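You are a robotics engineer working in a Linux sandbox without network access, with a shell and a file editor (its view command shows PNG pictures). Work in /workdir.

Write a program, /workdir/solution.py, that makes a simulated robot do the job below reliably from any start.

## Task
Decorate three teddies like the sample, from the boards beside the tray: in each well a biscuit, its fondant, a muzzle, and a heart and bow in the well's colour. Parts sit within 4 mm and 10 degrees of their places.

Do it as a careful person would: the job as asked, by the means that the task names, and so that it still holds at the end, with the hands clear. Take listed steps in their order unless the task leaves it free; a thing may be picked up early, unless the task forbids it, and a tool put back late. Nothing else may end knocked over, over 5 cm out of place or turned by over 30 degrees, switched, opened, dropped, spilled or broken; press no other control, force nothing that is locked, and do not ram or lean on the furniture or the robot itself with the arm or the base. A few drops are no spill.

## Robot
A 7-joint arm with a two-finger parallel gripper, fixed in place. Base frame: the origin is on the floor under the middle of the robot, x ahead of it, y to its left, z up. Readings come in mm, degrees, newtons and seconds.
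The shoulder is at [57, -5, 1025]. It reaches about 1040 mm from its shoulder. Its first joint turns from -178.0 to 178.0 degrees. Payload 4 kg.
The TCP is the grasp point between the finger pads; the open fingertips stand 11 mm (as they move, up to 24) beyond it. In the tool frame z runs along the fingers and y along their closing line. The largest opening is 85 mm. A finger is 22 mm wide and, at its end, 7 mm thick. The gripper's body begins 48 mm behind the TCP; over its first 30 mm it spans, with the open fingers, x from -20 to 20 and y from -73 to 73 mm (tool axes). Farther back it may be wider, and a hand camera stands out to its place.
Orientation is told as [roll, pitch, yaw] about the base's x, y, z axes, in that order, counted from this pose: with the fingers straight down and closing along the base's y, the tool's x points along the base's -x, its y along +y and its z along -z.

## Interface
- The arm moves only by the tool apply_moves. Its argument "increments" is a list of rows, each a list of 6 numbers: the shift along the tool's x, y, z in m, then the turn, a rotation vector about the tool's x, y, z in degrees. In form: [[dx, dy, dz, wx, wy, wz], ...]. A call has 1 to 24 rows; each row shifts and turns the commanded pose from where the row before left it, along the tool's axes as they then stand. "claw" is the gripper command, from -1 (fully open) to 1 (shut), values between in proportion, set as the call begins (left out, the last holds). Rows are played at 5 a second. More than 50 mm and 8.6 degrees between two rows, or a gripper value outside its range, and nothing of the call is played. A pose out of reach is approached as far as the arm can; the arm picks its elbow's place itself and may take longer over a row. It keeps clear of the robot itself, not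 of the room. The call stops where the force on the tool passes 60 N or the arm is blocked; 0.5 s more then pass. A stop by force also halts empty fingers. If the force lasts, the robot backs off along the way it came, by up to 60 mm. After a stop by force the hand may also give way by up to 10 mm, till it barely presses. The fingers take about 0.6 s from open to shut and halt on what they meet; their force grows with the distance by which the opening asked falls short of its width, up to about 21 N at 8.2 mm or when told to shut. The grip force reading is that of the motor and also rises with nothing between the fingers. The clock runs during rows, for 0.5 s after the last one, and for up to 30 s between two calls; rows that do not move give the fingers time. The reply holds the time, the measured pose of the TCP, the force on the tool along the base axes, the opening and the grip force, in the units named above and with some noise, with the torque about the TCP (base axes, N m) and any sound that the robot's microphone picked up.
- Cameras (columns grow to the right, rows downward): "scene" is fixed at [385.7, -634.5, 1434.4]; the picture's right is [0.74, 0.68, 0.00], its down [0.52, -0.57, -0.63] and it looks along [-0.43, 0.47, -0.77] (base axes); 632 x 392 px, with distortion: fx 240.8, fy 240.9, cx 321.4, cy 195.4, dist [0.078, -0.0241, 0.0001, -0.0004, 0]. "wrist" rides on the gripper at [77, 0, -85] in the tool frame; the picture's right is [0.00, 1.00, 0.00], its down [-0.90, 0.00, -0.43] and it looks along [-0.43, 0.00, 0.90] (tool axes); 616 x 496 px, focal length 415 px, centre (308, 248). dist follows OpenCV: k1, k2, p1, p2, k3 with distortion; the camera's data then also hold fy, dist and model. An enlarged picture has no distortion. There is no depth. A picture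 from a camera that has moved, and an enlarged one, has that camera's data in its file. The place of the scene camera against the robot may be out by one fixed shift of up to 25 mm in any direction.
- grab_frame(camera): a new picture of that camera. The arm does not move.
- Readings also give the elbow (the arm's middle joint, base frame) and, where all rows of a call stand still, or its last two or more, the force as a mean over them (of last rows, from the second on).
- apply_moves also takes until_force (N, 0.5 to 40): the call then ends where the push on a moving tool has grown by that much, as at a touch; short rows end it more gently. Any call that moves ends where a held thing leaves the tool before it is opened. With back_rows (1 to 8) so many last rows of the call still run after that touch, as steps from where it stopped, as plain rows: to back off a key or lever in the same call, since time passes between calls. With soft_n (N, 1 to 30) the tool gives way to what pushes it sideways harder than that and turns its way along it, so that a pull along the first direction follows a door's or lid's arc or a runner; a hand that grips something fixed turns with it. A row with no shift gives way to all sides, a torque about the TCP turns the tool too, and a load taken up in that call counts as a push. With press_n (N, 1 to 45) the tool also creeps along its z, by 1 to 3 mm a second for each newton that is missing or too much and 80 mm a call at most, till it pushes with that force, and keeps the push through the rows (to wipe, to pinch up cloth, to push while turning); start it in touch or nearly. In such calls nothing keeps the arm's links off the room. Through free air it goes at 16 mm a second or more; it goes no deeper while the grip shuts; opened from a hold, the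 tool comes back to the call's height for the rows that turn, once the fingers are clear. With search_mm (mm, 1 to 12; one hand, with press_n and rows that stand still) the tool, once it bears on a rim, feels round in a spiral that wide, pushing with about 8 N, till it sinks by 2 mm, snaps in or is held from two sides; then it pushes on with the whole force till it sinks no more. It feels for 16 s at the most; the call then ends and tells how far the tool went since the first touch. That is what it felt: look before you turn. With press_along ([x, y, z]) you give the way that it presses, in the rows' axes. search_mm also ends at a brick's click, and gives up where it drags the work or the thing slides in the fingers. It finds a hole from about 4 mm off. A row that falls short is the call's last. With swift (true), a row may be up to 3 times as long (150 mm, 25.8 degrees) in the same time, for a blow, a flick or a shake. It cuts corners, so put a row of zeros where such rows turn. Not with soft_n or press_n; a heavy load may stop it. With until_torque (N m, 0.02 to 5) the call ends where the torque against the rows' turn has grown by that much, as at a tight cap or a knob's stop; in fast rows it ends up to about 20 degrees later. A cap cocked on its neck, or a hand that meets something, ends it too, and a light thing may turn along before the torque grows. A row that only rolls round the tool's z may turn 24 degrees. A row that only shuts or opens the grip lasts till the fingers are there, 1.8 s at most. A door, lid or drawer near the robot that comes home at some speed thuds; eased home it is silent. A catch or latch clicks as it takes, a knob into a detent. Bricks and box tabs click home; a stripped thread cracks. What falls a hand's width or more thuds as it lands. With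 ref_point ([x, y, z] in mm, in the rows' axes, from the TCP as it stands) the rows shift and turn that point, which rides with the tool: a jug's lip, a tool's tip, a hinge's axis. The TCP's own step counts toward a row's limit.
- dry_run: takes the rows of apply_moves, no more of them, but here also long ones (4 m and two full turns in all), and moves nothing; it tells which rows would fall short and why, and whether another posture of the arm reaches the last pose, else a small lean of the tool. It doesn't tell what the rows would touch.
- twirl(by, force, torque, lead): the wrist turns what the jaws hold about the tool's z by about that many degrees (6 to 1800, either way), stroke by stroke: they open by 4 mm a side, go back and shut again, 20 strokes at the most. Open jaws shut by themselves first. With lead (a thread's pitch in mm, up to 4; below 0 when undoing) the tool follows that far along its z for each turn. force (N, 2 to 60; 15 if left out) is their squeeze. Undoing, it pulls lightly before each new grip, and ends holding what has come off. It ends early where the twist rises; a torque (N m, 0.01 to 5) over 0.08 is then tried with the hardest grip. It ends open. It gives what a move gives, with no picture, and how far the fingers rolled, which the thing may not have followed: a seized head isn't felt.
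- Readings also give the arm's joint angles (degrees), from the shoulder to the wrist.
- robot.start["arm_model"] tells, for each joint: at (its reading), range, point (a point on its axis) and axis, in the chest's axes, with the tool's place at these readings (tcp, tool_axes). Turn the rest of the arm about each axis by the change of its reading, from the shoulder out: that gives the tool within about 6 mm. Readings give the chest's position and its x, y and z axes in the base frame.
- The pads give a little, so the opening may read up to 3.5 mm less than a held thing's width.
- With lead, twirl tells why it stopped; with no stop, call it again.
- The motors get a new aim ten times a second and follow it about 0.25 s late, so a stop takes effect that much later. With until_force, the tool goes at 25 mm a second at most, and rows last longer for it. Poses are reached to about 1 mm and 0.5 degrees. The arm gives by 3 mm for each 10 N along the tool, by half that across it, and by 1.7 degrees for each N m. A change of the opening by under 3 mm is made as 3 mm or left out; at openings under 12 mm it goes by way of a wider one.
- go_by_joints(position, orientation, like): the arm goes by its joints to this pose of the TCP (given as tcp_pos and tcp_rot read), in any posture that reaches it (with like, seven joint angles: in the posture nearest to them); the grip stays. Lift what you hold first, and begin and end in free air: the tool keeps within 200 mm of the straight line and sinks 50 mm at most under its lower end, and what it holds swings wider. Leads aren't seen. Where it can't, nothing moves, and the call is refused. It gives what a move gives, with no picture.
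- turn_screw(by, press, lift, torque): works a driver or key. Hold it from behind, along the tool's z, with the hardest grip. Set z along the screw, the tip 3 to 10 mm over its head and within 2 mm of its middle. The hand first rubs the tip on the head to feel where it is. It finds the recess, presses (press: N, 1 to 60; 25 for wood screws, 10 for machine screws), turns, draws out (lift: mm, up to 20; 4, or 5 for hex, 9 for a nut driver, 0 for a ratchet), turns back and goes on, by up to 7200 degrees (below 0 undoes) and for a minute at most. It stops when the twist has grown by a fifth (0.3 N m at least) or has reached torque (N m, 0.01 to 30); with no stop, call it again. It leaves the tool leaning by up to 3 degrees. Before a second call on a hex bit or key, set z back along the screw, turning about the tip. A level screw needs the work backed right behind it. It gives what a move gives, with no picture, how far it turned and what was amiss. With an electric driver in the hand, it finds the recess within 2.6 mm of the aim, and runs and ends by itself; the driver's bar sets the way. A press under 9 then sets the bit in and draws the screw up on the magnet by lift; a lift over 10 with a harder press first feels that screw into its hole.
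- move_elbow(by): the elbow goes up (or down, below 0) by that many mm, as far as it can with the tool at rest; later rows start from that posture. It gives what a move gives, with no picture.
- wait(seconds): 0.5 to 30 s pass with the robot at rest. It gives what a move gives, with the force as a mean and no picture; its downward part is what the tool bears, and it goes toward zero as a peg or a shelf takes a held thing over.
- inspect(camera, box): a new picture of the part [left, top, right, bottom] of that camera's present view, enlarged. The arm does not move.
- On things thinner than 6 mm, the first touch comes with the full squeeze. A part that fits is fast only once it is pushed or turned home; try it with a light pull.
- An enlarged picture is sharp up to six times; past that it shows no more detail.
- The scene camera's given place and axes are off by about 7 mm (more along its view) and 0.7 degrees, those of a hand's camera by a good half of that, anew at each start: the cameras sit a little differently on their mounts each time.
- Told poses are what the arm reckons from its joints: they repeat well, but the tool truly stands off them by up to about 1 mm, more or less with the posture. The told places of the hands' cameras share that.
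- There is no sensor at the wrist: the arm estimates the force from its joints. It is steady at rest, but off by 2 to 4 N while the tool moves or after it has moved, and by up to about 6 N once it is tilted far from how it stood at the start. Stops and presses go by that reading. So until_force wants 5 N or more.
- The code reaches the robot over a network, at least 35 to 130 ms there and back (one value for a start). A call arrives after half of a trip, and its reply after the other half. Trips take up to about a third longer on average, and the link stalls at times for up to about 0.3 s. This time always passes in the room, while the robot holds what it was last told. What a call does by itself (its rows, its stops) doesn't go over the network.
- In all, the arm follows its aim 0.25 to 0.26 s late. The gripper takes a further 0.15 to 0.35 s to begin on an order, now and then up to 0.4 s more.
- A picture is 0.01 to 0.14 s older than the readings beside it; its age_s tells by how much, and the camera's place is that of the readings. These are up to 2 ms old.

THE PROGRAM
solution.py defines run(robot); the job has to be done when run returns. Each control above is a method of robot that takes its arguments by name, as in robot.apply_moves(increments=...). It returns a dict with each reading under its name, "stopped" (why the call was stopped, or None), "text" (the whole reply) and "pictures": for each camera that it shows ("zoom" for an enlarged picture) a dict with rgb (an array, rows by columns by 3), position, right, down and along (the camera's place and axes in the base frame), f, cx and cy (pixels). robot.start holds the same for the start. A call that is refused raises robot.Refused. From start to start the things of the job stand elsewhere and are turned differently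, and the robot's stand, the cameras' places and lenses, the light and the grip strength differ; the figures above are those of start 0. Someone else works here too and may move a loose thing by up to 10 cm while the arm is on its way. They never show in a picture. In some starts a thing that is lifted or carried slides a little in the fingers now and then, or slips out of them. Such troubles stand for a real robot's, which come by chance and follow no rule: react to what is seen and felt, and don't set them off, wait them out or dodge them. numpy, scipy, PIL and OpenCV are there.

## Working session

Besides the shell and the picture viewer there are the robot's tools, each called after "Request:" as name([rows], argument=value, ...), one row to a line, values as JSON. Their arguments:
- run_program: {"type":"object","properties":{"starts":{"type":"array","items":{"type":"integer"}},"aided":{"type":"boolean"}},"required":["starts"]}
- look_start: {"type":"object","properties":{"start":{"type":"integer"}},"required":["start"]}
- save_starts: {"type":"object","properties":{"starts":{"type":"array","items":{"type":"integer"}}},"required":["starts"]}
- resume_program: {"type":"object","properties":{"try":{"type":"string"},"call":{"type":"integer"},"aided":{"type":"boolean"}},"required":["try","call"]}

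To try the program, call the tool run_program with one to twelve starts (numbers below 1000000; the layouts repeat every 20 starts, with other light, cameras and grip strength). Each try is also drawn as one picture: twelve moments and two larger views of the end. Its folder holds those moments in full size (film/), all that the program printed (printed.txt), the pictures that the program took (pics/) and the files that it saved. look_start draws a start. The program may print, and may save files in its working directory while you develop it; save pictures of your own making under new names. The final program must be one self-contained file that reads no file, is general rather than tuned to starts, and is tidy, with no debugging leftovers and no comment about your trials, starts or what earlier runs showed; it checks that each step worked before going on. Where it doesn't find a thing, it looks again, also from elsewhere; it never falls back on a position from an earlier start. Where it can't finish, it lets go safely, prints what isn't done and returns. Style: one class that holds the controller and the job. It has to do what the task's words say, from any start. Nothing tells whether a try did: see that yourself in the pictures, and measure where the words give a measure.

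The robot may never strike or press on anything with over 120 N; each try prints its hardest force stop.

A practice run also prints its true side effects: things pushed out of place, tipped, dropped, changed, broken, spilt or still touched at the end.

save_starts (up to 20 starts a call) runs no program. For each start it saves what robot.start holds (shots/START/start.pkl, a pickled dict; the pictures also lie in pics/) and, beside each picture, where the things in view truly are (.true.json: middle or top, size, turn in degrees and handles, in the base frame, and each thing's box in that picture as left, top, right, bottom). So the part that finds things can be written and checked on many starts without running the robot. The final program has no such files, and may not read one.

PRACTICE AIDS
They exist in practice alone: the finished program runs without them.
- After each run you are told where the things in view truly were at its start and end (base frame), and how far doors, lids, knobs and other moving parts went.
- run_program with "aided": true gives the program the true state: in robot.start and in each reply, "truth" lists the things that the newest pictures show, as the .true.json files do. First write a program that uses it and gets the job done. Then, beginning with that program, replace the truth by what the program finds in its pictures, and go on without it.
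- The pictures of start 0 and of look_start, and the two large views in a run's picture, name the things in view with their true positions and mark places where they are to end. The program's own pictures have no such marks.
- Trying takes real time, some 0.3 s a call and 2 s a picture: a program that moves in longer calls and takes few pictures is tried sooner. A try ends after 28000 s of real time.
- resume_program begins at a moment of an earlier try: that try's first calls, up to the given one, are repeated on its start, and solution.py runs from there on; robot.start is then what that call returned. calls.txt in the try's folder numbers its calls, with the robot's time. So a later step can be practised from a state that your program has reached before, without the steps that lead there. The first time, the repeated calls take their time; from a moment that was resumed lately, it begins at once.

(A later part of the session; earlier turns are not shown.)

```bash
cd /workdir && ls && cat mk.sh && wc -l src/*.py && cat src/1_head.py src/2_const.py
```

```text
clean.py
dev
mk.sh
pics
runs
shots
solution.py
src
src_v1
src_v2
start0
summ.py
summ2.py
#!/bin/sh
cat src/1_head.py src/2_const.py src/3_job.py > clean.py
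if [ "$1" = clean ]; then cp clean.py solution.py; else cat clean.py dev/log.py $1 > solution.py; fi
python -c "import solution"
   86 src/1_head.py
  220 src/2_const.py
  875 src/3_job.py
 1181 total
"""Decorates the three teddies in the tray like the sample.

The hand camera is calibrated on the tray, then every part is found by its outline and colour,
measured from two sides, carried to its well, set down and checked.  Units: mm, degrees, newtons.
A pose is a 4 x 4 matrix.  A part's frame lies in the middle of its underside, with y towards
the teddy's head; the tray's frame lies on the floor of its wells.
"""
import itertools
from functools import partial
from types import SimpleNamespace

import cv2
import numpy as np
from scipy.optimize import least_squares
from scipy.spatial.transform import Rotation


def frame(at=(0, 0, 0), yaw=0.0, pitch=0.0, roll=0.0):
    pose = np.eye(4)
    pose[:3, :3] = Rotation.from_euler('xyz', [roll, pitch, yaw], degrees=True).as_matrix()
    pose[:3, 3] = at
    return pose


def nudge(change):
    """The pose for a shift and a rotation vector."""
    pose = frame(change[:3])
    pose[:3, :3] = Rotation.from_rotvec(change[3:], degrees=True).as_matrix()
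    return pose


def change_between(first, second):
    """The shift and rotation vector that lead from one pose to another, in the first's axes."""
    step = np.linalg.inv(first) @ second
    return np.r_[step[:3, 3], Rotation.from_matrix(step[:3, :3]).as_rotvec(degrees=True)]


def apply(pose, points):
    return np.asarray(points, float) @ pose[:3, :3].T + pose[:3, 3]


def raised(pose, by):
    return frame((0, 0, by)) @ pose


def wrap(angle, period=360.0):
    return (angle + period / 2) % period - period / 2


def yaw_of(pose):
    return np.degrees(np.arctan2(pose[1, 0], pose[0, 0]))


def tilt_of(pose):
    return np.degrees(np.arccos(np.clip(pose[2, 2], -1, 1)))


def gap(first, second):
    """The distance between two poses as seen from above."""
    return np.linalg.norm(first[:2, 3] - second[:2, 3])


def outline(half, spacing):
    """Evenly spaced points and outward normals of a mirrored shape, from its right half."""
    half = np.array(half, float)
    loop = np.vstack([half, half[-2::-1] * (-1, 1)])
    run = np.r_[0, np.cumsum(np.linalg.norm(np.diff(loop, axis=0), axis=1))]
    stations = np.linspace(0, run[-1], 2 * round(run[-1] / spacing / 2), endpoint=False)

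    def at(s):
        return np.stack([np.interp(s % run[-1], run, loop[:, i]) for i in (0, 1)] + [0 * s], -1)

    normals = np.cross((0, 0, 1), at(stations + 0.7) - at(stations - 0.7))
    return at(stations), normals / np.linalg.norm(normals, axis=1, keepdims=True)


def sample(image, pixels):
    """Interpolated values of an image on a two-dimensional array of pixel positions."""
    grid = (pixels - 0.5).astype(np.float32)
    return cv2.remap(image, grid, None, cv2.INTER_LINEAR, borderMode=cv2.BORDER_CONSTANT)


def altered(record, **changes):
    return SimpleNamespace(**{**vars(record), **changes})


# The tray: three coloured panels in a row, each with a teddy-shaped well.
WELLS = ('pink', 'purple', 'green')
PITCH = 86.0
PANEL = (78.0, 92.0)
WELL_OFFSET = 4.0
SLAB = (270.0, 100.0)
RIM_HEIGHT = 4.0
TABLE_HEIGHT = -5.0

# Each loose part lies on a peg of its board.
PEG_HEIGHT = 7.0
LARGE_PEG = (22.0, 44.0)
SMALL_PEG = (9.0, 18.0)

# Colours as (log red/green, log blue/green), with the tray's white at zero.
COLOURS = {'pink': (0.53, 0.22), 'purple': (0.21, 0.44), 'green': (-0.35, -0.26),
           'yellow': (0.11, -0.75), 'golden': (0.25, -0.48), 'tan': (0.19, -0.24),
           'cream': (0.05, -0.10)}
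SHADE_TINT = np.float32([0.06, -0.09, 0.0])

BISCUIT = [
    (0, 27.1), (3.7, 27), (6.6, 26.6), (9.3, 25.9), (10.7, 25.8), (12.6, 28.2), (13.9, 29.3),
    (15.4, 30), (16.4, 30.2), (18.6, 30), (20.4, 29), (21.5, 27.7), (22.4, 25.3), (22.5, 23.2),
    (22.2, 21.9), (20.7, 18.9), (20.7, 17.6), (21.2, 14.2), (21.2, 12.4), (20.9, 10.2),
    (19.7, 6.2), (18.8, 4.2), (17, 1.1), (16.5, -0.1), (18.2, -2.9), (21.6, -7.3), (23.3, -8.9),
    (26.6, -10.4), (28.5, -12.3), (29.3, -13.9), (29.9, -16), (30, -18.3), (29.1, -22.1),
    (27.1, -25.3), (24.3, -27.9), (21.6, -29.3), (19.1, -29.9), (16.2, -30.1), (13.4, -29.8),
    (9.2, -28.8), (4.5, -29.9), (0, -30.2)]
FONDANT = [
    (0, 26.2), (4.9, 25.8), (9.5, 24.8), (11.1, 24.8), (12.1, 25.7), (13.5, 27.6), (14.4, 28.4),
    (15.8, 29), (16.8, 29.2), (18.5, 28.9), (19.7, 28.2), (20.5, 27.3), (21.4, 25.3),
    (21.6, 23.8), (21.2, 21.8), (19.7, 18.9), (20.2, 14.1), (20, 10.5), (18.7, 6.4), (17.4, 3.7),
    (16, 1.4), (15.6, -0.4), (16.4, -2.2), (21.2, -8.4), (22.6, -9.7), (25.9, -11.1),
    (27.9, -13.1), (29, -16.2), (29, -18.6), (28.4, -21.2), (27, -23.9), (24.7, -26.4),
    (21, -28.5), (18.4, -29.1), (16.3, -29.1), (14.3, -28.9), (10.6, -28), (9, -27.9),
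    (4.8, -28.9), (0, -29.2)]
MUZZLE = [(7 * np.sin(a), 7 * np.cos(a)) for a in np.linspace(0, np.pi, 19)]
HEART = [
    (0, 5.5), (1.5, 7.2), (2.7, 8.1), (3.6, 8.5), (4.6, 8.6), (6.1, 8.5), (7.4, 7.9), (8.3, 7.2),
    (9.4, 5.2), (9.6, 4.1), (9.5, 2.3), (9.1, 1), (7.7, -1.4), (5.3, -4.3), (4.1, -5.5),
    (0.8, -8.4), (0, -8.7)]
BOW = [
    (0, 3.2), (1.3, 2.9), (2.3, 2.3), (4.7, 3.9), (7, 4.9), (8.3, 5.2), (9.3, 5), (9.8, 4.6),
    (10.4, 3.2), (10.6, 1.6), (10.6, -1.6), (10.4, -3.2), (9.8, -4.6), (9.3, -5), (8.3, -5.2),
    (7, -4.9), (4.7, -3.9), (2.3, -2.3), (1.3, -2.9), (0, -3.2)]


TEDDY_GRIPS = [(0, -17.5), (90, 17), (90, -17), (52, 0), (-52, 0)]
EYES = [(-9.9, 16, 3.3), (9.9, 16, 3.3)]
FINGER_HALF_WIDTH = 11.0


def grip_across(points, turn, offset):
    """A grip on an outline: its frame (x along the closing line), width and contact points."""
    turned = apply(frame(yaw=-turn), points)
    strip = turned[abs(turned[:, 1] - offset) < FINGER_HALF_WIDTH]
    ends = strip[[strip[:, 0].argmin(), strip[:, 0].argmax()]]
    return SimpleNamespace(frame=frame(yaw=turn) @ frame((ends[:, 0].mean(), offset, 0)),
                           width=np.ptp(ends[:, 0]), contacts=apply(frame(yaw=turn), ends))


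def part_type(name, half, colour, level, height, walls, period, depth, grips, dots=()):
    """A kind of part.  level: its underside's height in the well; walls: where its upright side
    begins and ends; period: the turn after which it looks the same; depth: how far the
    fingertips reach below it; grips: turns and offsets, the best first; dots: eyes or nose."""
    large = len(half) > 30
    points, normals = outline(half, 1.5 if large else 0.8)
    return SimpleNamespace(name=name, points=points, normals=normals, colour=colour, level=level,
                           height=height, walls=walls, period=period, depth=depth, dots=dots,
                           large=large, flat=True, radius=np.linalg.norm(points, axis=1).max(),
                           grips=[grip_across(points, *grip) for grip in grips])


def shifted(*grips):
    return [(turn, offset + shift) for shift in (0, -6, 6) for turn, offset in grips]


PARTS = {part.name: part for part in (
    part_type('biscuit', BISCUIT, 'golden', 0, 6, (0.5, 5), 360, -1, [(0, 8)] + TEDDY_GRIPS),
    part_type('fondant', FONDANT, 'tan', 6, 3, (0.3, 2.5), 360, 3, [(0, 7.5)] + TEDDY_GRIPS, EYES),
    part_type('muzzle', MUZZLE, 'cream', 9, 5, (0.5, 3.5), 0, 0.7,
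              shifted(*((turn, 0) for turn in (0, 30, -30, 60, -60, 90))), [(0, 0, 5)]),
    part_type('heart', HEART, None, 9, 4.5, (0.5, 3.5), 360, 1,
              shifted((0, 2), (90, 0), (40, 0), (-40, 0))),
    part_type('bow', BOW, None, 9, 4, (0.5, 3), 180, 1, shifted((0, 0), (90, 0))))}
DECORATIONS = [PARTS[name] for name in ('muzzle', 'heart', 'bow')]


def on_edge(part):
    """A decoration that stands on its edge: seen from above it is a narrow bar."""
    end = part.grips[0].width / 2
    half = [(0, 2.3), (end - 0.6, 2.3), (end, 1.7), (end, -1.7), (end - 0.6, -2.3), (0, -2.3)]
    bar = part_type(part.name, half, part.colour, part.level, 8.5, (4, 7.5), 180, -0.5,
                    shifted((0, 0)))
    return altered(bar, flat=False)


ON_EDGE = {part.name: on_edge(part) for part in DECORATIONS}

# The hand: how far the fingertips stand beyond the TCP at each opening, and the camera's mount.
OPENINGS = (0.0, 12.3, 20.4, 30.3, 44.4, 55.2, 70.5, 85.2)
TIPS = (23.7, 24.0, 23.7, 23.3, 21.7, 19.8, 16.0, 10.7)
FULL_OPEN = 85.0
CAMERA = (77.0, 0.0, -85.0)
CAMERA_LEAN = 25.5
FINGER = [(x, y, z) for x in (-12, 12) for y, z in ((-0.7, 1), (8.5, 1), (-0.7, -40), (16, -40))]
LINKAGE = [(x, y, z) for x in (-19, 19) for y, z in ((3, -42), (24, -42), (3, -75), (45, -75))]
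STILL = [np.zeros(6)]
SLACK = np.array([0.6, 0.6, 0.6, 0.25, 0.25, 0.25])
DOWN = np.diag([-1.0, 1.0, -1.0, 1.0])

# The fingers close in one go from a little wider than a part to well under its width: a first
# touch with an opening just under the width comes far harder and dents sugar.
CLEARANCE = 8.0
SQUEEZE = 4.8
LEAST_OVERLAP = 1.5

# Turning a decoration over: the lean at each grip, the lean at which it is let go onto its edge
# and then onto its base, and the spot of the fingers that holds it (along x, back from the tips).
TURN_GRIP_LEAN = 67.0
TURN_LEANS = (-22.0, 0.0)
TURN_CONTACT = (-8.9, 2.4)

CARRY_HEIGHT = 21.0
SEATED = (2.7, 7.0)
ALLOWED = (3.5, 9.0)
ATTEMPTS = 12
ROUNDS = 3
MAP_REACH = 700
SCAN_HEIGHT = 290.0
ENOUGH_EDGES = 35
ROUNDED_RIM = 0.03

# The axes that a fit may change: a part lying flat, the tray, the tray and the camera's mount.
FLAT = (0, 1, 5)
TRAY = (0, 1, 3)
MOUNT = TRAY + (4, 5, 6, 7, 8, 9)

# Where to look for loose parts, in the tray's frame.
BOARDS = ((300, -10), (300, -140), (-300, -160), (-300, -45))
STATIONS = BOARDS + ((0, -40), (-300, 60), (300, 90), (440, -50), (130, -150), (-130, -150),
                     (-440, -70), (0, 110))


def tip_length(opening):
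    return float(np.interp(opening, OPENINGS, TIPS))


def tool_pose(reply):
    roll, pitch, yaw = reply['tcp_rot']
    return frame(reply['tcp_pos'], yaw, pitch, roll) @ DOWN


def rectangle(size):
    return np.array([(-1, -1, 0), (1, -1, 0), (1, 1, 0), (-1, 1, 0)]) * (*size, 0) / 2


def footprints(width, opening):
    """Points under both fingertips, in the tool's frame, on their way between two openings."""
    x, y = np.meshgrid(np.linspace(-1, 1, 9) * FINGER_HALF_WIDTH,
                       np.linspace(width / 2, opening / 2 + 7, 6))
    return np.dstack([np.r_[x, x], np.r_[y, -y], np.full((12, 9), tip_length(width))])


def grip_pose(pose, grip, depth, turn, lean):
    """The tool's pose for a grip on a part, leaning about the closing line."""
    tips = pose @ grip.frame @ frame((0, 0, -depth), turn, lean)
    return tips @ DOWN @ frame((0, 0, -tip_length(grip.width)))


def overlap(part, pose, grip, tool):
    """How far the fingertips reach down the part's sides."""
    tops = apply(np.linalg.inv(tool) @ pose, grip.contacts + (0, 0, part.height))
    return tip_length(grip.width) - tops[:, 2].max()


def turned_like(part, pose, yaw):
    """Of the poses in which a symmetrical part looks the same, the one nearest to a yaw."""
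    off = wrap(yaw - yaw_of(pose))
    return pose @ frame(yaw=off - wrap(off, part.period) if part.period else off)


def likeness(colours, name):
    return np.exp(-(np.linalg.norm(colours[..., :2] - COLOURS[name], axis=-1) / 0.14) ** 4)


def panel_edges():
    """Points on the panels' edges in the tray's frame, their normals and their panel's hue."""
    points, normals, hues = [], [], []
    for well, colour in enumerate(WELLS):
        for normal in np.array([(1, 0, 0), (-1, 0, 0), (0, 1, 0), (0, -1, 0)], float):
            for run in np.linspace(-0.85, 0.85, 15):
                side = (normal + run * np.cross((0, 0, 1), normal)) * (*PANEL, 0) / 2
                points.append(side + ((well - 1) * PITCH, 0, 0))
                normals.append(normal)
                hues.append(np.divide(COLOURS[colour], np.linalg.norm(COLOURS[colour])))
    return np.array(points), np.array(normals), np.array(hues)


def edge_field(colours, clear, step):
    """The direction of the edges in a top view, as doubled angles of up to unit length."""
    smooth = cv2.GaussianBlur(colours * np.float32([1, 1, 0.4]), (0, 0), 1.2)
    dy, dx = np.gradient(smooth, step, axis=(0, 1))
    weight = cv2.erode(clear.astype(np.uint8), np.ones((5, 5))) / ((dx ** 2 + dy ** 2).sum(-1) + 6e-4)
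    field = np.dstack([(dx ** 2 - dy ** 2).sum(-1), (2 * dx * dy).sum(-1)])
    return (field * weight[..., None]).astype(np.float32)


def stencils(part, yaw, step, half):
    """The turned part's body and the edge field of its outline, for matching in a top view."""
    def cells(points):
        return np.round(apply(frame(yaw=yaw), points)[:, :2] / step + half).astype(np.int32)

    body = cv2.fillPoly(np.zeros((2 * half + 1,) * 2, np.float32), [cells(part.points - part.normals)], 1)
    x, y, _ = apply(frame(yaw=yaw), part.normals).T
    rim = np.zeros(body.shape + (2,), np.float32)
    np.add.at(rim, tuple(cells(part.points).T[::-1]), np.c_[x ** 2 - y ** 2, 2 * x * y] / len(x))
    return body / body.sum(), rim
```

```bash
cd /workdir && sed -n 1,420p src/3_job.py
```

```text
class TeddyDecorator:
    """The arm's controller, the hand camera's model and the job."""

    def __init__(self, robot):
        self.robot = robot
        self.reading = robot.start
        self.aim = tool_pose(robot.start)
        self.opening = FULL_OPEN
        self.slipped = False
        joints = np.array(robot.start['arm_model']['point'])
        self.shoulder = robot.start['chest position'] + np.r_[joints[0, :2], joints[1, 2]]
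        self.arm_length = np.linalg.norm(joints[[3, 5]] - joints[[1, 3]], axis=1).sum()
        self.hand_length = np.linalg.norm(joints[5] - robot.start['arm_model']['tcp'])
        self.eye = np.eye(4)
        self.white = np.zeros(3, np.float32)
        self.tray = None
        self.layout = {}
        self.stock = {}
        self.pegs = []
        self.done = {}

    # ------------------------------------------------------------------ the job

    def run(self):
        try:
            self._find_tray()
            self._calibrate()
            self._survey()
            for _ in range(ROUNDS):
                for part in PARTS.values():
                    for well in self._well_order(part):
                        if self._is_due(well, part):
                            self._fill(well, part)
                for well in range(len(WELLS)):
                    self._inspect(well)
                if not self._missing():
                    break
        except (RuntimeError, self.robot.Refused) as error:
            print('Cannot go on:', error)
        self._withdraw()
        missing = self._missing()
        print('Not done: ' + ', '.join(missing) if missing else 'All three teddies are decorated.')

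    def _missing(self):
        return [f'{name} in the {colour} well' for well, colour in enumerate(WELLS)
                for name in PARTS if (well, name) not in self.done]

    def _is_due(self, well, part):
        below = [(well, other.name) for other in PARTS.values() if other.level < part.level]
        return (well, part.name) not in self.done and all(key in self.done for key in below)

    def _well_order(self, part):
        """Farthest from the board first, so that nothing is carried over finished work."""
        poses = [pose for (name, _), known in self.stock.items() if name == part.name
                 for pose in known]
        return sorted(range(len(WELLS)),
                      key=lambda well: -sum(gap(pose, self._place(well, part)) for pose in poses))

    def _place(self, well, part):
        """Where a part belongs: midway between what the well and what the layer below it ask."""
        middle = frame(((well - 1) * PITCH, WELL_OFFSET, 0))
        below = None if part.level == 0 else 'biscuit' if part.large else 'fondant'
        offset = change_between(middle, self.done.get((well, below), middle))
        layer = nudge(offset * (0.5, 0.5, 0, 0, 0, 0.5) + (0, 0, part.level, 0, 0, 0))
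        return self.tray @ middle @ layer @ self.layout.get(part.name, np.eye(4))

    def _accept(self, well, seen, limits):
        """Notes a part as done if it lies flat and face up at its place, within the limits."""
        place = self._place(well, seen.part)
        pose = turned_like(seen.part, seen.pose, yaw_of(place))
        offset = change_between(place, pose)
        good = (seen.face_up and tilt_of(pose) < 1
                and np.linalg.norm(offset[:3]) < limits[0] and abs(offset[5]) < limits[1])
        if good:
            self.done[well, seen.part.name] = np.linalg.inv(self.tray) @ pose
        return good

    def _fill(self, well, part):
        """Brings one part to its place, starting over wherever a check fails."""
        colour = part.colour or WELLS[well]
        others = [other for other in range(len(WELLS)) if part.colour and other != well]
        last_seen, failed, deliveries = None, [], 0
        for _ in range(ATTEMPTS):
            seen = self._find(part, colour, last_seen)
            if seen is None or self._accept(well, seen, SEATED if deliveries < 3 else ALLOWED):
                return
            last_seen = seen.pose
            if any(self._is_due(other, part) and self._accept(other, seen, SEATED)
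                   for other in others):
                continue
            place = partial(self._place, well, part) if seen.face_up else self._free_spot
            held = self._pick(seen, place(), failed)
            arrived = held and self._put(seen, place, *held)
            if arrived and seen.face_up:
                deliveries += 1
                seen = self._measure(part, colour, place(), 30)
                if seen is not None and self._accept(well, seen, SEATED):
                    return
            elif arrived:
                self._turn_over(part, TURN_LEANS if seen.part.flat else TURN_LEANS[1:])
            last_seen = self.aim
            if held and not part.large:
                self._inspect(well)
                if not self._is_due(well, part):
                    break
        self._scan(last_seen[:3, 3], [(part, colour)])

    def _inspect(self, well):
        """Looks at a teddy once more and reopens the places that are no longer right."""
        fondant = PARTS['fondant']
        if (well, fondant.name) not in self.done:
            return
        for _ in range(3):
            views = [self._look(stand, FULL_OPEN)
                     for stand in self._stands(fondant, self._place(well, fondant))]
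            if self._track_tray(views[-1]) < 1.5:
                break
        for part in [fondant] + DECORATIONS:
            last = self.done.pop((well, part.name), None)
            if last is not None:
                colour = part.colour or WELLS[well]
                seen = self._fit(views, part, colour, self.tray @ last, FLAT, (4, 2, 1.5))
                if not (self._is_due(well, part) and seen.match > 0.6
                        and self._accept(well, seen, ALLOWED)):
                    self.stock.setdefault((part.name, colour), []).append(self.tray @ last)

    def _withdraw(self):
        """Sets down what is still held, opens the hand and takes it clear of the work."""
        if self._holding():
            self._lower(raised(self.aim, TABLE_HEIGHT - CARRY_HEIGHT))
            self._grip(self.reading['width'] + CLEARANCE)
        if self.tray is not None:
            self._move(raised(self.aim, max(0, self.tray[2, 3] + 200 - self.aim[2, 3])))
        self._grip(FULL_OPEN)

    # ------------------------------------------------------------------ picking and placing

    def _pick(self, seen, place, failed):
        """Grips and lifts a measured part.  Gives the grip and the part's pose in the hand, or
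        adds the grip to those that failed."""
        part, pose = seen.part, seen.pose
        index, tool = self._choose_grip(part, pose, place, failed)
        grip = part.grips[index]
        self._reach_down(tool, grip, tool @ frame((0, 0, -25)), tool @ frame((0, 0, -9)))
        if overlap(part, pose, grip, tool_pose(self.reading)) > LEAST_OVERLAP:
            self._close_on(grip)
            hold = np.linalg.inv(tool_pose(self.reading)) @ pose
            if self._holding():
                self._move(self._at_carry_height(self.aim, part, grip, hold), step=10)
            if self._holding():
                failed.clear()
                return grip, hold
            self._grip(grip.width + CLEARANCE)
        self._move(self.aim @ frame((0, 0, -30)))
        failed.append(index)
        return None

    def _reach_down(self, tool, grip, high, low):
        """Brings the open fingers by way of two poses to a grip, or as near as they get."""
        wide = grip.width + CLEARANCE
        self._move(high, opening=wide)
        self._move(low, step=15)
        if self._lower(tool):
            self._settle(raised(self.aim, tip_length(grip.width) - tip_length(wide) + 0.2))

    def _close_on(self, grip):
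        self._grip(grip.width - SQUEEZE)
        self.slipped = False

    def _choose_grip(self, part, pose, place, failed):
        """The grip and the tool's pose that reach down the part's sides best, clear of all that
        is known to stand round it and its place, within the arm's reach and with little lean."""
        here, there = self._relief(part, pose), self._relief(part, place)
        if self._is_on_peg(pose):
            here[:] = 0
            self.pegs = [peg for peg in self.pegs if gap(peg.pose, pose) > 10]
            self.pegs.append(SimpleNamespace(pose=pose, large=part.large))
        choices = []
        for (index, grip), turn, lean in itertools.product(
                enumerate(part.grips), (-90, 90), range(-36, 37, 3)):
            tool = grip_pose(pose, grip, part.depth, turn, lean)
            tool = raised(tool, max(0, self._rise_needed(here, tool, grip.width) + 0.2))
            end = place @ np.linalg.inv(pose) @ tool
            twist = max(abs(self._twist(tool)), abs(self._twist(end)))
            cost = (0.6 * bool(index) + 0.02 * index + 1.5 * failed.count(index)
                    + 0.03 * abs(lean) + 0.001 * twist + 0.2 * max(0, twist - 140)
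                    + 0.1 * max(0, self._rise_needed(there, end, grip.width))
                    + self._overreach(raised(tool, 30)) - min(overlap(part, pose, grip, tool), 4))
            choices.append((cost, index, tool))
        return min(choices, key=lambda choice: choice[0])[1:]

    def _put(self, seen, place, grip, hold):
        """Carries the held part to the place that a function tells, and lets it go there.
        Tells whether it arrived."""
        part = seen.part
        for _ in range(3):
            tool = place() @ np.linalg.inv(hold)
            self._move(self._at_carry_height(tool, part, grip, hold), step=25, careful=True)
            if not self._holding():
                return False
            view = self._look()
            held = apply(view.tool @ hold, part.points + 2 * part.normals)
            if self._track_tray(self._masked(view, held)) < 10:
                break
        tool = place() @ np.linalg.inv(self._seen_hold(view, seen, hold) if part.flat else hold)
        rise = self._rise_needed(self._relief(part, place()), tool, grip.width)
        self._set_down(raised(tool, max(0.5, rise + 1)), grip)
        return True

    def _set_down(self, tool, grip):
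        self._move(raised(tool, 6), step=10, careful=True)
        if self._holding():
            self._lower(tool)
        self._grip(grip.width + CLEARANCE)
        self._move(raised(self.aim, 25), step=15)

    def _seen_hold(self, view, seen, hold):
        """The part's pose in the hand as a view shows it.  A part that has sunk in the fingers
        looks shifted towards the camera, so such a shift is put down to both."""
        play = 25 / seen.part.radius
        for reaches in ((4, 2, 1.5), (8, 4, 2, 1.5)):
            fit = self._fit([view], seen.part, seen.colour, view.tool @ hold, FLAT, reaches)
            if fit.match > 0.6:
                change = change_between(view.tool @ hold, fit.pose)
                change[5] -= np.clip(change[5], -play, play)
                shown = hold @ nudge(change)
                sunk = np.clip(0.6 * (shown[0, 3] - hold[0, 3]), 0, 1.2)
                return frame((-sunk, 0, 1.4 * sunk)) @ shown
        return hold

    def _free_spot(self):
        """Bare table midway between the boards: before the tray, or behind it if there is no
        room in front."""
        pegs = [peg.pose[:3, 3] for peg in self.pegs if peg.large] or [self.tray[:3, 3]]
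        x, y, _ = apply(np.linalg.inv(self.tray), np.mean(pegs, axis=0))
        return self.tray @ frame((x, -90 if y < 60 else 90, TABLE_HEIGHT), 90)

    def _turn_over(self, part, leans):
        """Tips the decoration on the free spot by a quarter turn for each lean.  It is held by
        the corners of the fingers, so that it is let go with hardly any fall."""
        grip, spot = part.grips[0], self._free_spot()
        relief = self._relief(part, spot)
        corner = frame((-TURN_CONTACT[0], 0, TURN_CONTACT[1] - tip_length(grip.width)))

        def hand(lean, clearance):
            tool = spot @ grip.frame @ frame(yaw=-90, pitch=lean) @ DOWN @ corner
            return raised(tool, self._rise_needed(relief, tool, grip.width) + clearance)

        for lean in leans:
            self._move(raised(hand(TURN_GRIP_LEAN, 0), 45), opening=grip.width + CLEARANCE)
            self._reach_down(hand(TURN_GRIP_LEAN, 0.4), grip,
                             hand(TURN_GRIP_LEAN, 20), hand(TURN_GRIP_LEAN, 7))
            self._close_on(grip)
            self._move(raised(self.aim, 14), step=10)
            self._move(hand(lean, 14), careful=True)
            arrived = self._holding()
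            self._set_down(hand(lean, 0.8), grip)
            if not arrived:
                return

    def _at_carry_height(self, tool, part, grip, hold):
        points = np.vstack([apply(hold, part.points), *footprints(grip.width, grip.width)])
        return raised(tool, self.tray[2, 3] + CARRY_HEIGHT - apply(tool, points)[:, 2].min())

    def _holding(self):
        return not self.slipped and self.reading['width'] - self.opening > 1.0

    def _is_on_tray(self, pose):
        return (abs(change_between(self.tray, pose)[:2]) < np.divide(SLAB, 2)).all()

    def _is_on_peg(self, pose):
        return abs(pose[2, 3] - self.tray[2, 3] - PEG_HEIGHT) < 0.01 and not self._is_on_tray(pose)

    def _relief(self, part, pose):
        """A map of the heights of all that is known to stand on the table, in the tray's frame.
        Its ground is the table if the part lies that low, and else a board."""
        biscuit = PARTS['biscuit']
        rim = biscuit.points + 4 * biscuit.normals
        solids = [(0, self.tray, rectangle(SLAB))]
        solids += [(PEG_HEIGHT, peg.pose, rectangle(LARGE_PEG if peg.large else SMALL_PEG))
                   for peg in self.pegs]
        solids += [(RIM_HEIGHT, self._place(well, biscuit), rim) for well in range(len(WELLS))]
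        solids += [(PARTS[name].level + PARTS[name].height, self.tray @ done, PARTS[name].points)
                   for (_, name), done in self.done.items()]
        solids += [(PEG_HEIGHT + PARTS[name].height, loose, PARTS[name].points)
                   for (name, _), known in self.stock.items() for loose in known
                   if not self._is_on_tray(loose) and gap(loose, pose) > part.radius]
        lowest = apply(pose, part.points)[:, 2].min() - self.tray[2, 3]
        ground = TABLE_HEIGHT if lowest < TABLE_HEIGHT / 2 else 0
        relief = np.full((2 * MAP_REACH,) * 2, ground, np.float32)
        for height, where, shape in sorted(solids, key=lambda solid: solid[0]):
            cells = apply(np.linalg.inv(self.tray) @ where, shape)[:, :2] + MAP_REACH
            cv2.fillPoly(relief, [np.round(cells).astype(np.int32)], height)
        return cv2.dilate(relief, np.ones((3, 3)))

    def _depths(self, relief, points):
        """How far each of a grid of points lies below the relief."""
        points = apply(np.linalg.inv(self.tray), points)
        return sample(relief, points[..., :2] + MAP_REACH + 0.5) - points[..., 2]

    def _rise_needed(self, relief, tool, width):
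        """How much higher the tool has to be for the fingertips to clear the relief."""
        return self._depths(relief, apply(tool, footprints(width, width + CLEARANCE))).max()

    # ------------------------------------------------------------------ finding the tray

    def _find_tray(self):
        """Sweeps the hand camera round the robot until it shows the tray."""
        height = self.aim[2, 3]
        for bearing in (35, 10, 60, -15, 85, -40, -65):
            self._swing(frame(yaw=bearing) @ frame((560, 0, height), 180, CAMERA_LEAN) @ DOWN)
            if self._spot_tray(self._look()):
                return
        raise RuntimeError('the tray is nowhere to be seen')

    def _calibrate(self):
        """Finds the camera's true mount from views of the tray, and the tray's height by touch."""
        def stand(x, turn, height):
            return self.tray @ frame((x, 0, height), turn - 90) @ DOWN

        for _ in range(3):
            self.eye = np.eye(4)
            self._look_for_tray()
            views = [self._look(stand(*place), FULL_OPEN) for place in (
                (0, -90, 90), (0, 90, 90), (0, 0, 90), (-PITCH, 0, 60), (PITCH, 0, 60))]
            fit = self._fit_tray(views, self.tray, MOUNT, (16, 12, 8, 5, 3, 2))
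            if fit.match < 0.75:
                continue
            self.tray = fit.pose
            floor = self._touch(self.tray @ frame((0, -8, 0), -90) @ DOWN)
            if floor is None:
                continue
            self.eye = np.linalg.inv(views[2].mount) @ raised(views[2].mount @ self.eye,
                                                              floor - self.tray[2, 3])
            self.tray[2, 3] = floor
            fit = self._fit_tray(views, self.tray, MOUNT, (3, 2, 1.5))
            self.tray = fit.pose
            if fit.match > 0.75 and self._track_tray(self._look(stand(0, 0, 90), FULL_OPEN)) < 2:
                strips = apply(self.tray, [[(x * PITCH / 2, y, 0) for y in range(-40, 41, 4)]
                                           for x in (-1, 1)])
                pixels = [sample(view.colour, self._project(view, strips)) for view in views[:3]]
                self.white = np.median(np.reshape(pixels, (-1, 3)), axis=0)
                return
        raise RuntimeError('the camera cannot be calibrated on the tray')

    def _touch(self, spot):
        """The height of the surface near a spot, felt with the fingertips."""
        self._move(raised(spot, 70), opening=10)
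        self._move(raised(spot, tip_length(10) + 18), step=15)
        self._lower(raised(spot, tip_length(10) - 20), step=1)
        touch = self.reading
        self._move(raised(spot, 90), step=20)
        return touch['tcp_pos'][2] - tip_length(touch['width']) if touch['stopped'] else None

    def _look_for_tray(self, level=None):
        """Finds the tray again from above, near where it last was."""
        last = self.tray
        for x, y in ((0, -25), (0, -110), (0, 60), (-110, -25), (110, -25)):
            if self._spot_tray(self._look_down(apply(last, (x, y, 0))), level):
                return
        raise RuntimeError('the tray is lost')

    def _track_tray(self, view):
        """Updates the tray's pose from a close view.  Gives how far it has moved."""
        last = self.tray
        fit = self._fit_tray([view], last, TRAY, (3, 1.5))
        if fit.match > 0.7 and fit.edges > ENOUGH_EDGES:
            self.tray = fit.pose
        elif fit.match <= 0.7 and fit.edges > 15 and not self._spot_tray(view, last[2, 3]):
            self._look_for_tray(last[2, 3])
            return np.inf
        return gap(last, self.tray) + abs(wrap(yaw_of(last) - yaw_of(self.tray)))

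    def _spot_tray(self, view, level=None):
        """Searches a view for the row of panels, at any height unless one is given."""
        top = view.mount[2, 3]
        levels = top - np.geomspace(180, 640, 10) if level is None else [level]
        tray = self._match_tray(view, levels, range(0, 360, 12), 6)
        if level is None:
            levels = top - (top - tray[2, 3]) * np.linspace(0.9, 1.1, 7)
        tray = self._match_tray(view, levels, yaw_of(tray) + np.arange(-8, 9, 2), 3)
        fit = self._fit_tray([view], tray, TRAY + (2,) * (level is None), (6, 3, 2, 1.5))
        found = fit.match > 0.7 and fit.edges > ENOUGH_EDGES
        if found:
            self.tray = fit.pose
        return found

    def _match_tray(self, view, levels, yaws, step):
        x, y = np.meshgrid(np.arange(-132, 133, step), np.arange(-48, 49, step))
        pattern, mask = np.zeros(x.shape + (2,), np.float32), np.ones(x.shape, np.float32)
        for well, colour in enumerate(WELLS):
            across = abs(x - (well - 1) * PITCH)
            pattern[(across < PANEL[0] / 2) & (abs(y) < PANEL[1] / 2)] = COLOURS[colour]
            mask[(across < 24) & (abs(y - WELL_OFFSET) < 32)] = 0
        matches = []
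        for level, yaw in itertools.product(levels, yaws):
            distance = (level - view.mount[2, 3]) / view.mount[2, 2]
            plane = frame(apply(view.mount, (0, 0, distance)), yaw)
            points, colours, clear = self._top_view(view, plane, 0.8 * distance + 100, step)
            faint = 1e-3 * np.sin(points[..., :2])
            tint = np.where(clear[..., None], colours[..., :2], faint).astype(np.float32)
            score = np.nan_to_num(cv2.matchTemplate(tint, pattern, cv2.TM_CCOEFF_NORMED, mask=mask))
            corner = np.unravel_index(score.argmax(), score.shape)
            middle = points[corner[0] + x.shape[0] // 2, corner[1] + x.shape[1] // 2]
            matches.append((score[corner], frame(middle, yaw)))
        return max(matches, key=lambda match: match[0])[1]

    def _fit_tray(self, views, tray, free, reaches):
        """Fits the panels' edges.  The state is the tray's x, y, z and yaw, the mount's error
        and the edges' bias.  Gives the pose, the number of edge points in view and the share
        of them that agree."""
        points, normals, tints = panel_edges()
        state = np.r_[tray[:3, 3], yaw_of(tray), change_between(np.eye(4), self.eye), 0]
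        free = list(free) + [10]
        prior = np.r_[np.zeros(4), np.full(3, 0.02), np.full(3, 0.3), 2]

        def placed(values):
            state[free] = values
            pose = frame(state[:3], state[3])
            return apply(pose, points + state[10] * normals), normals @ pose[:3, :3].T
```

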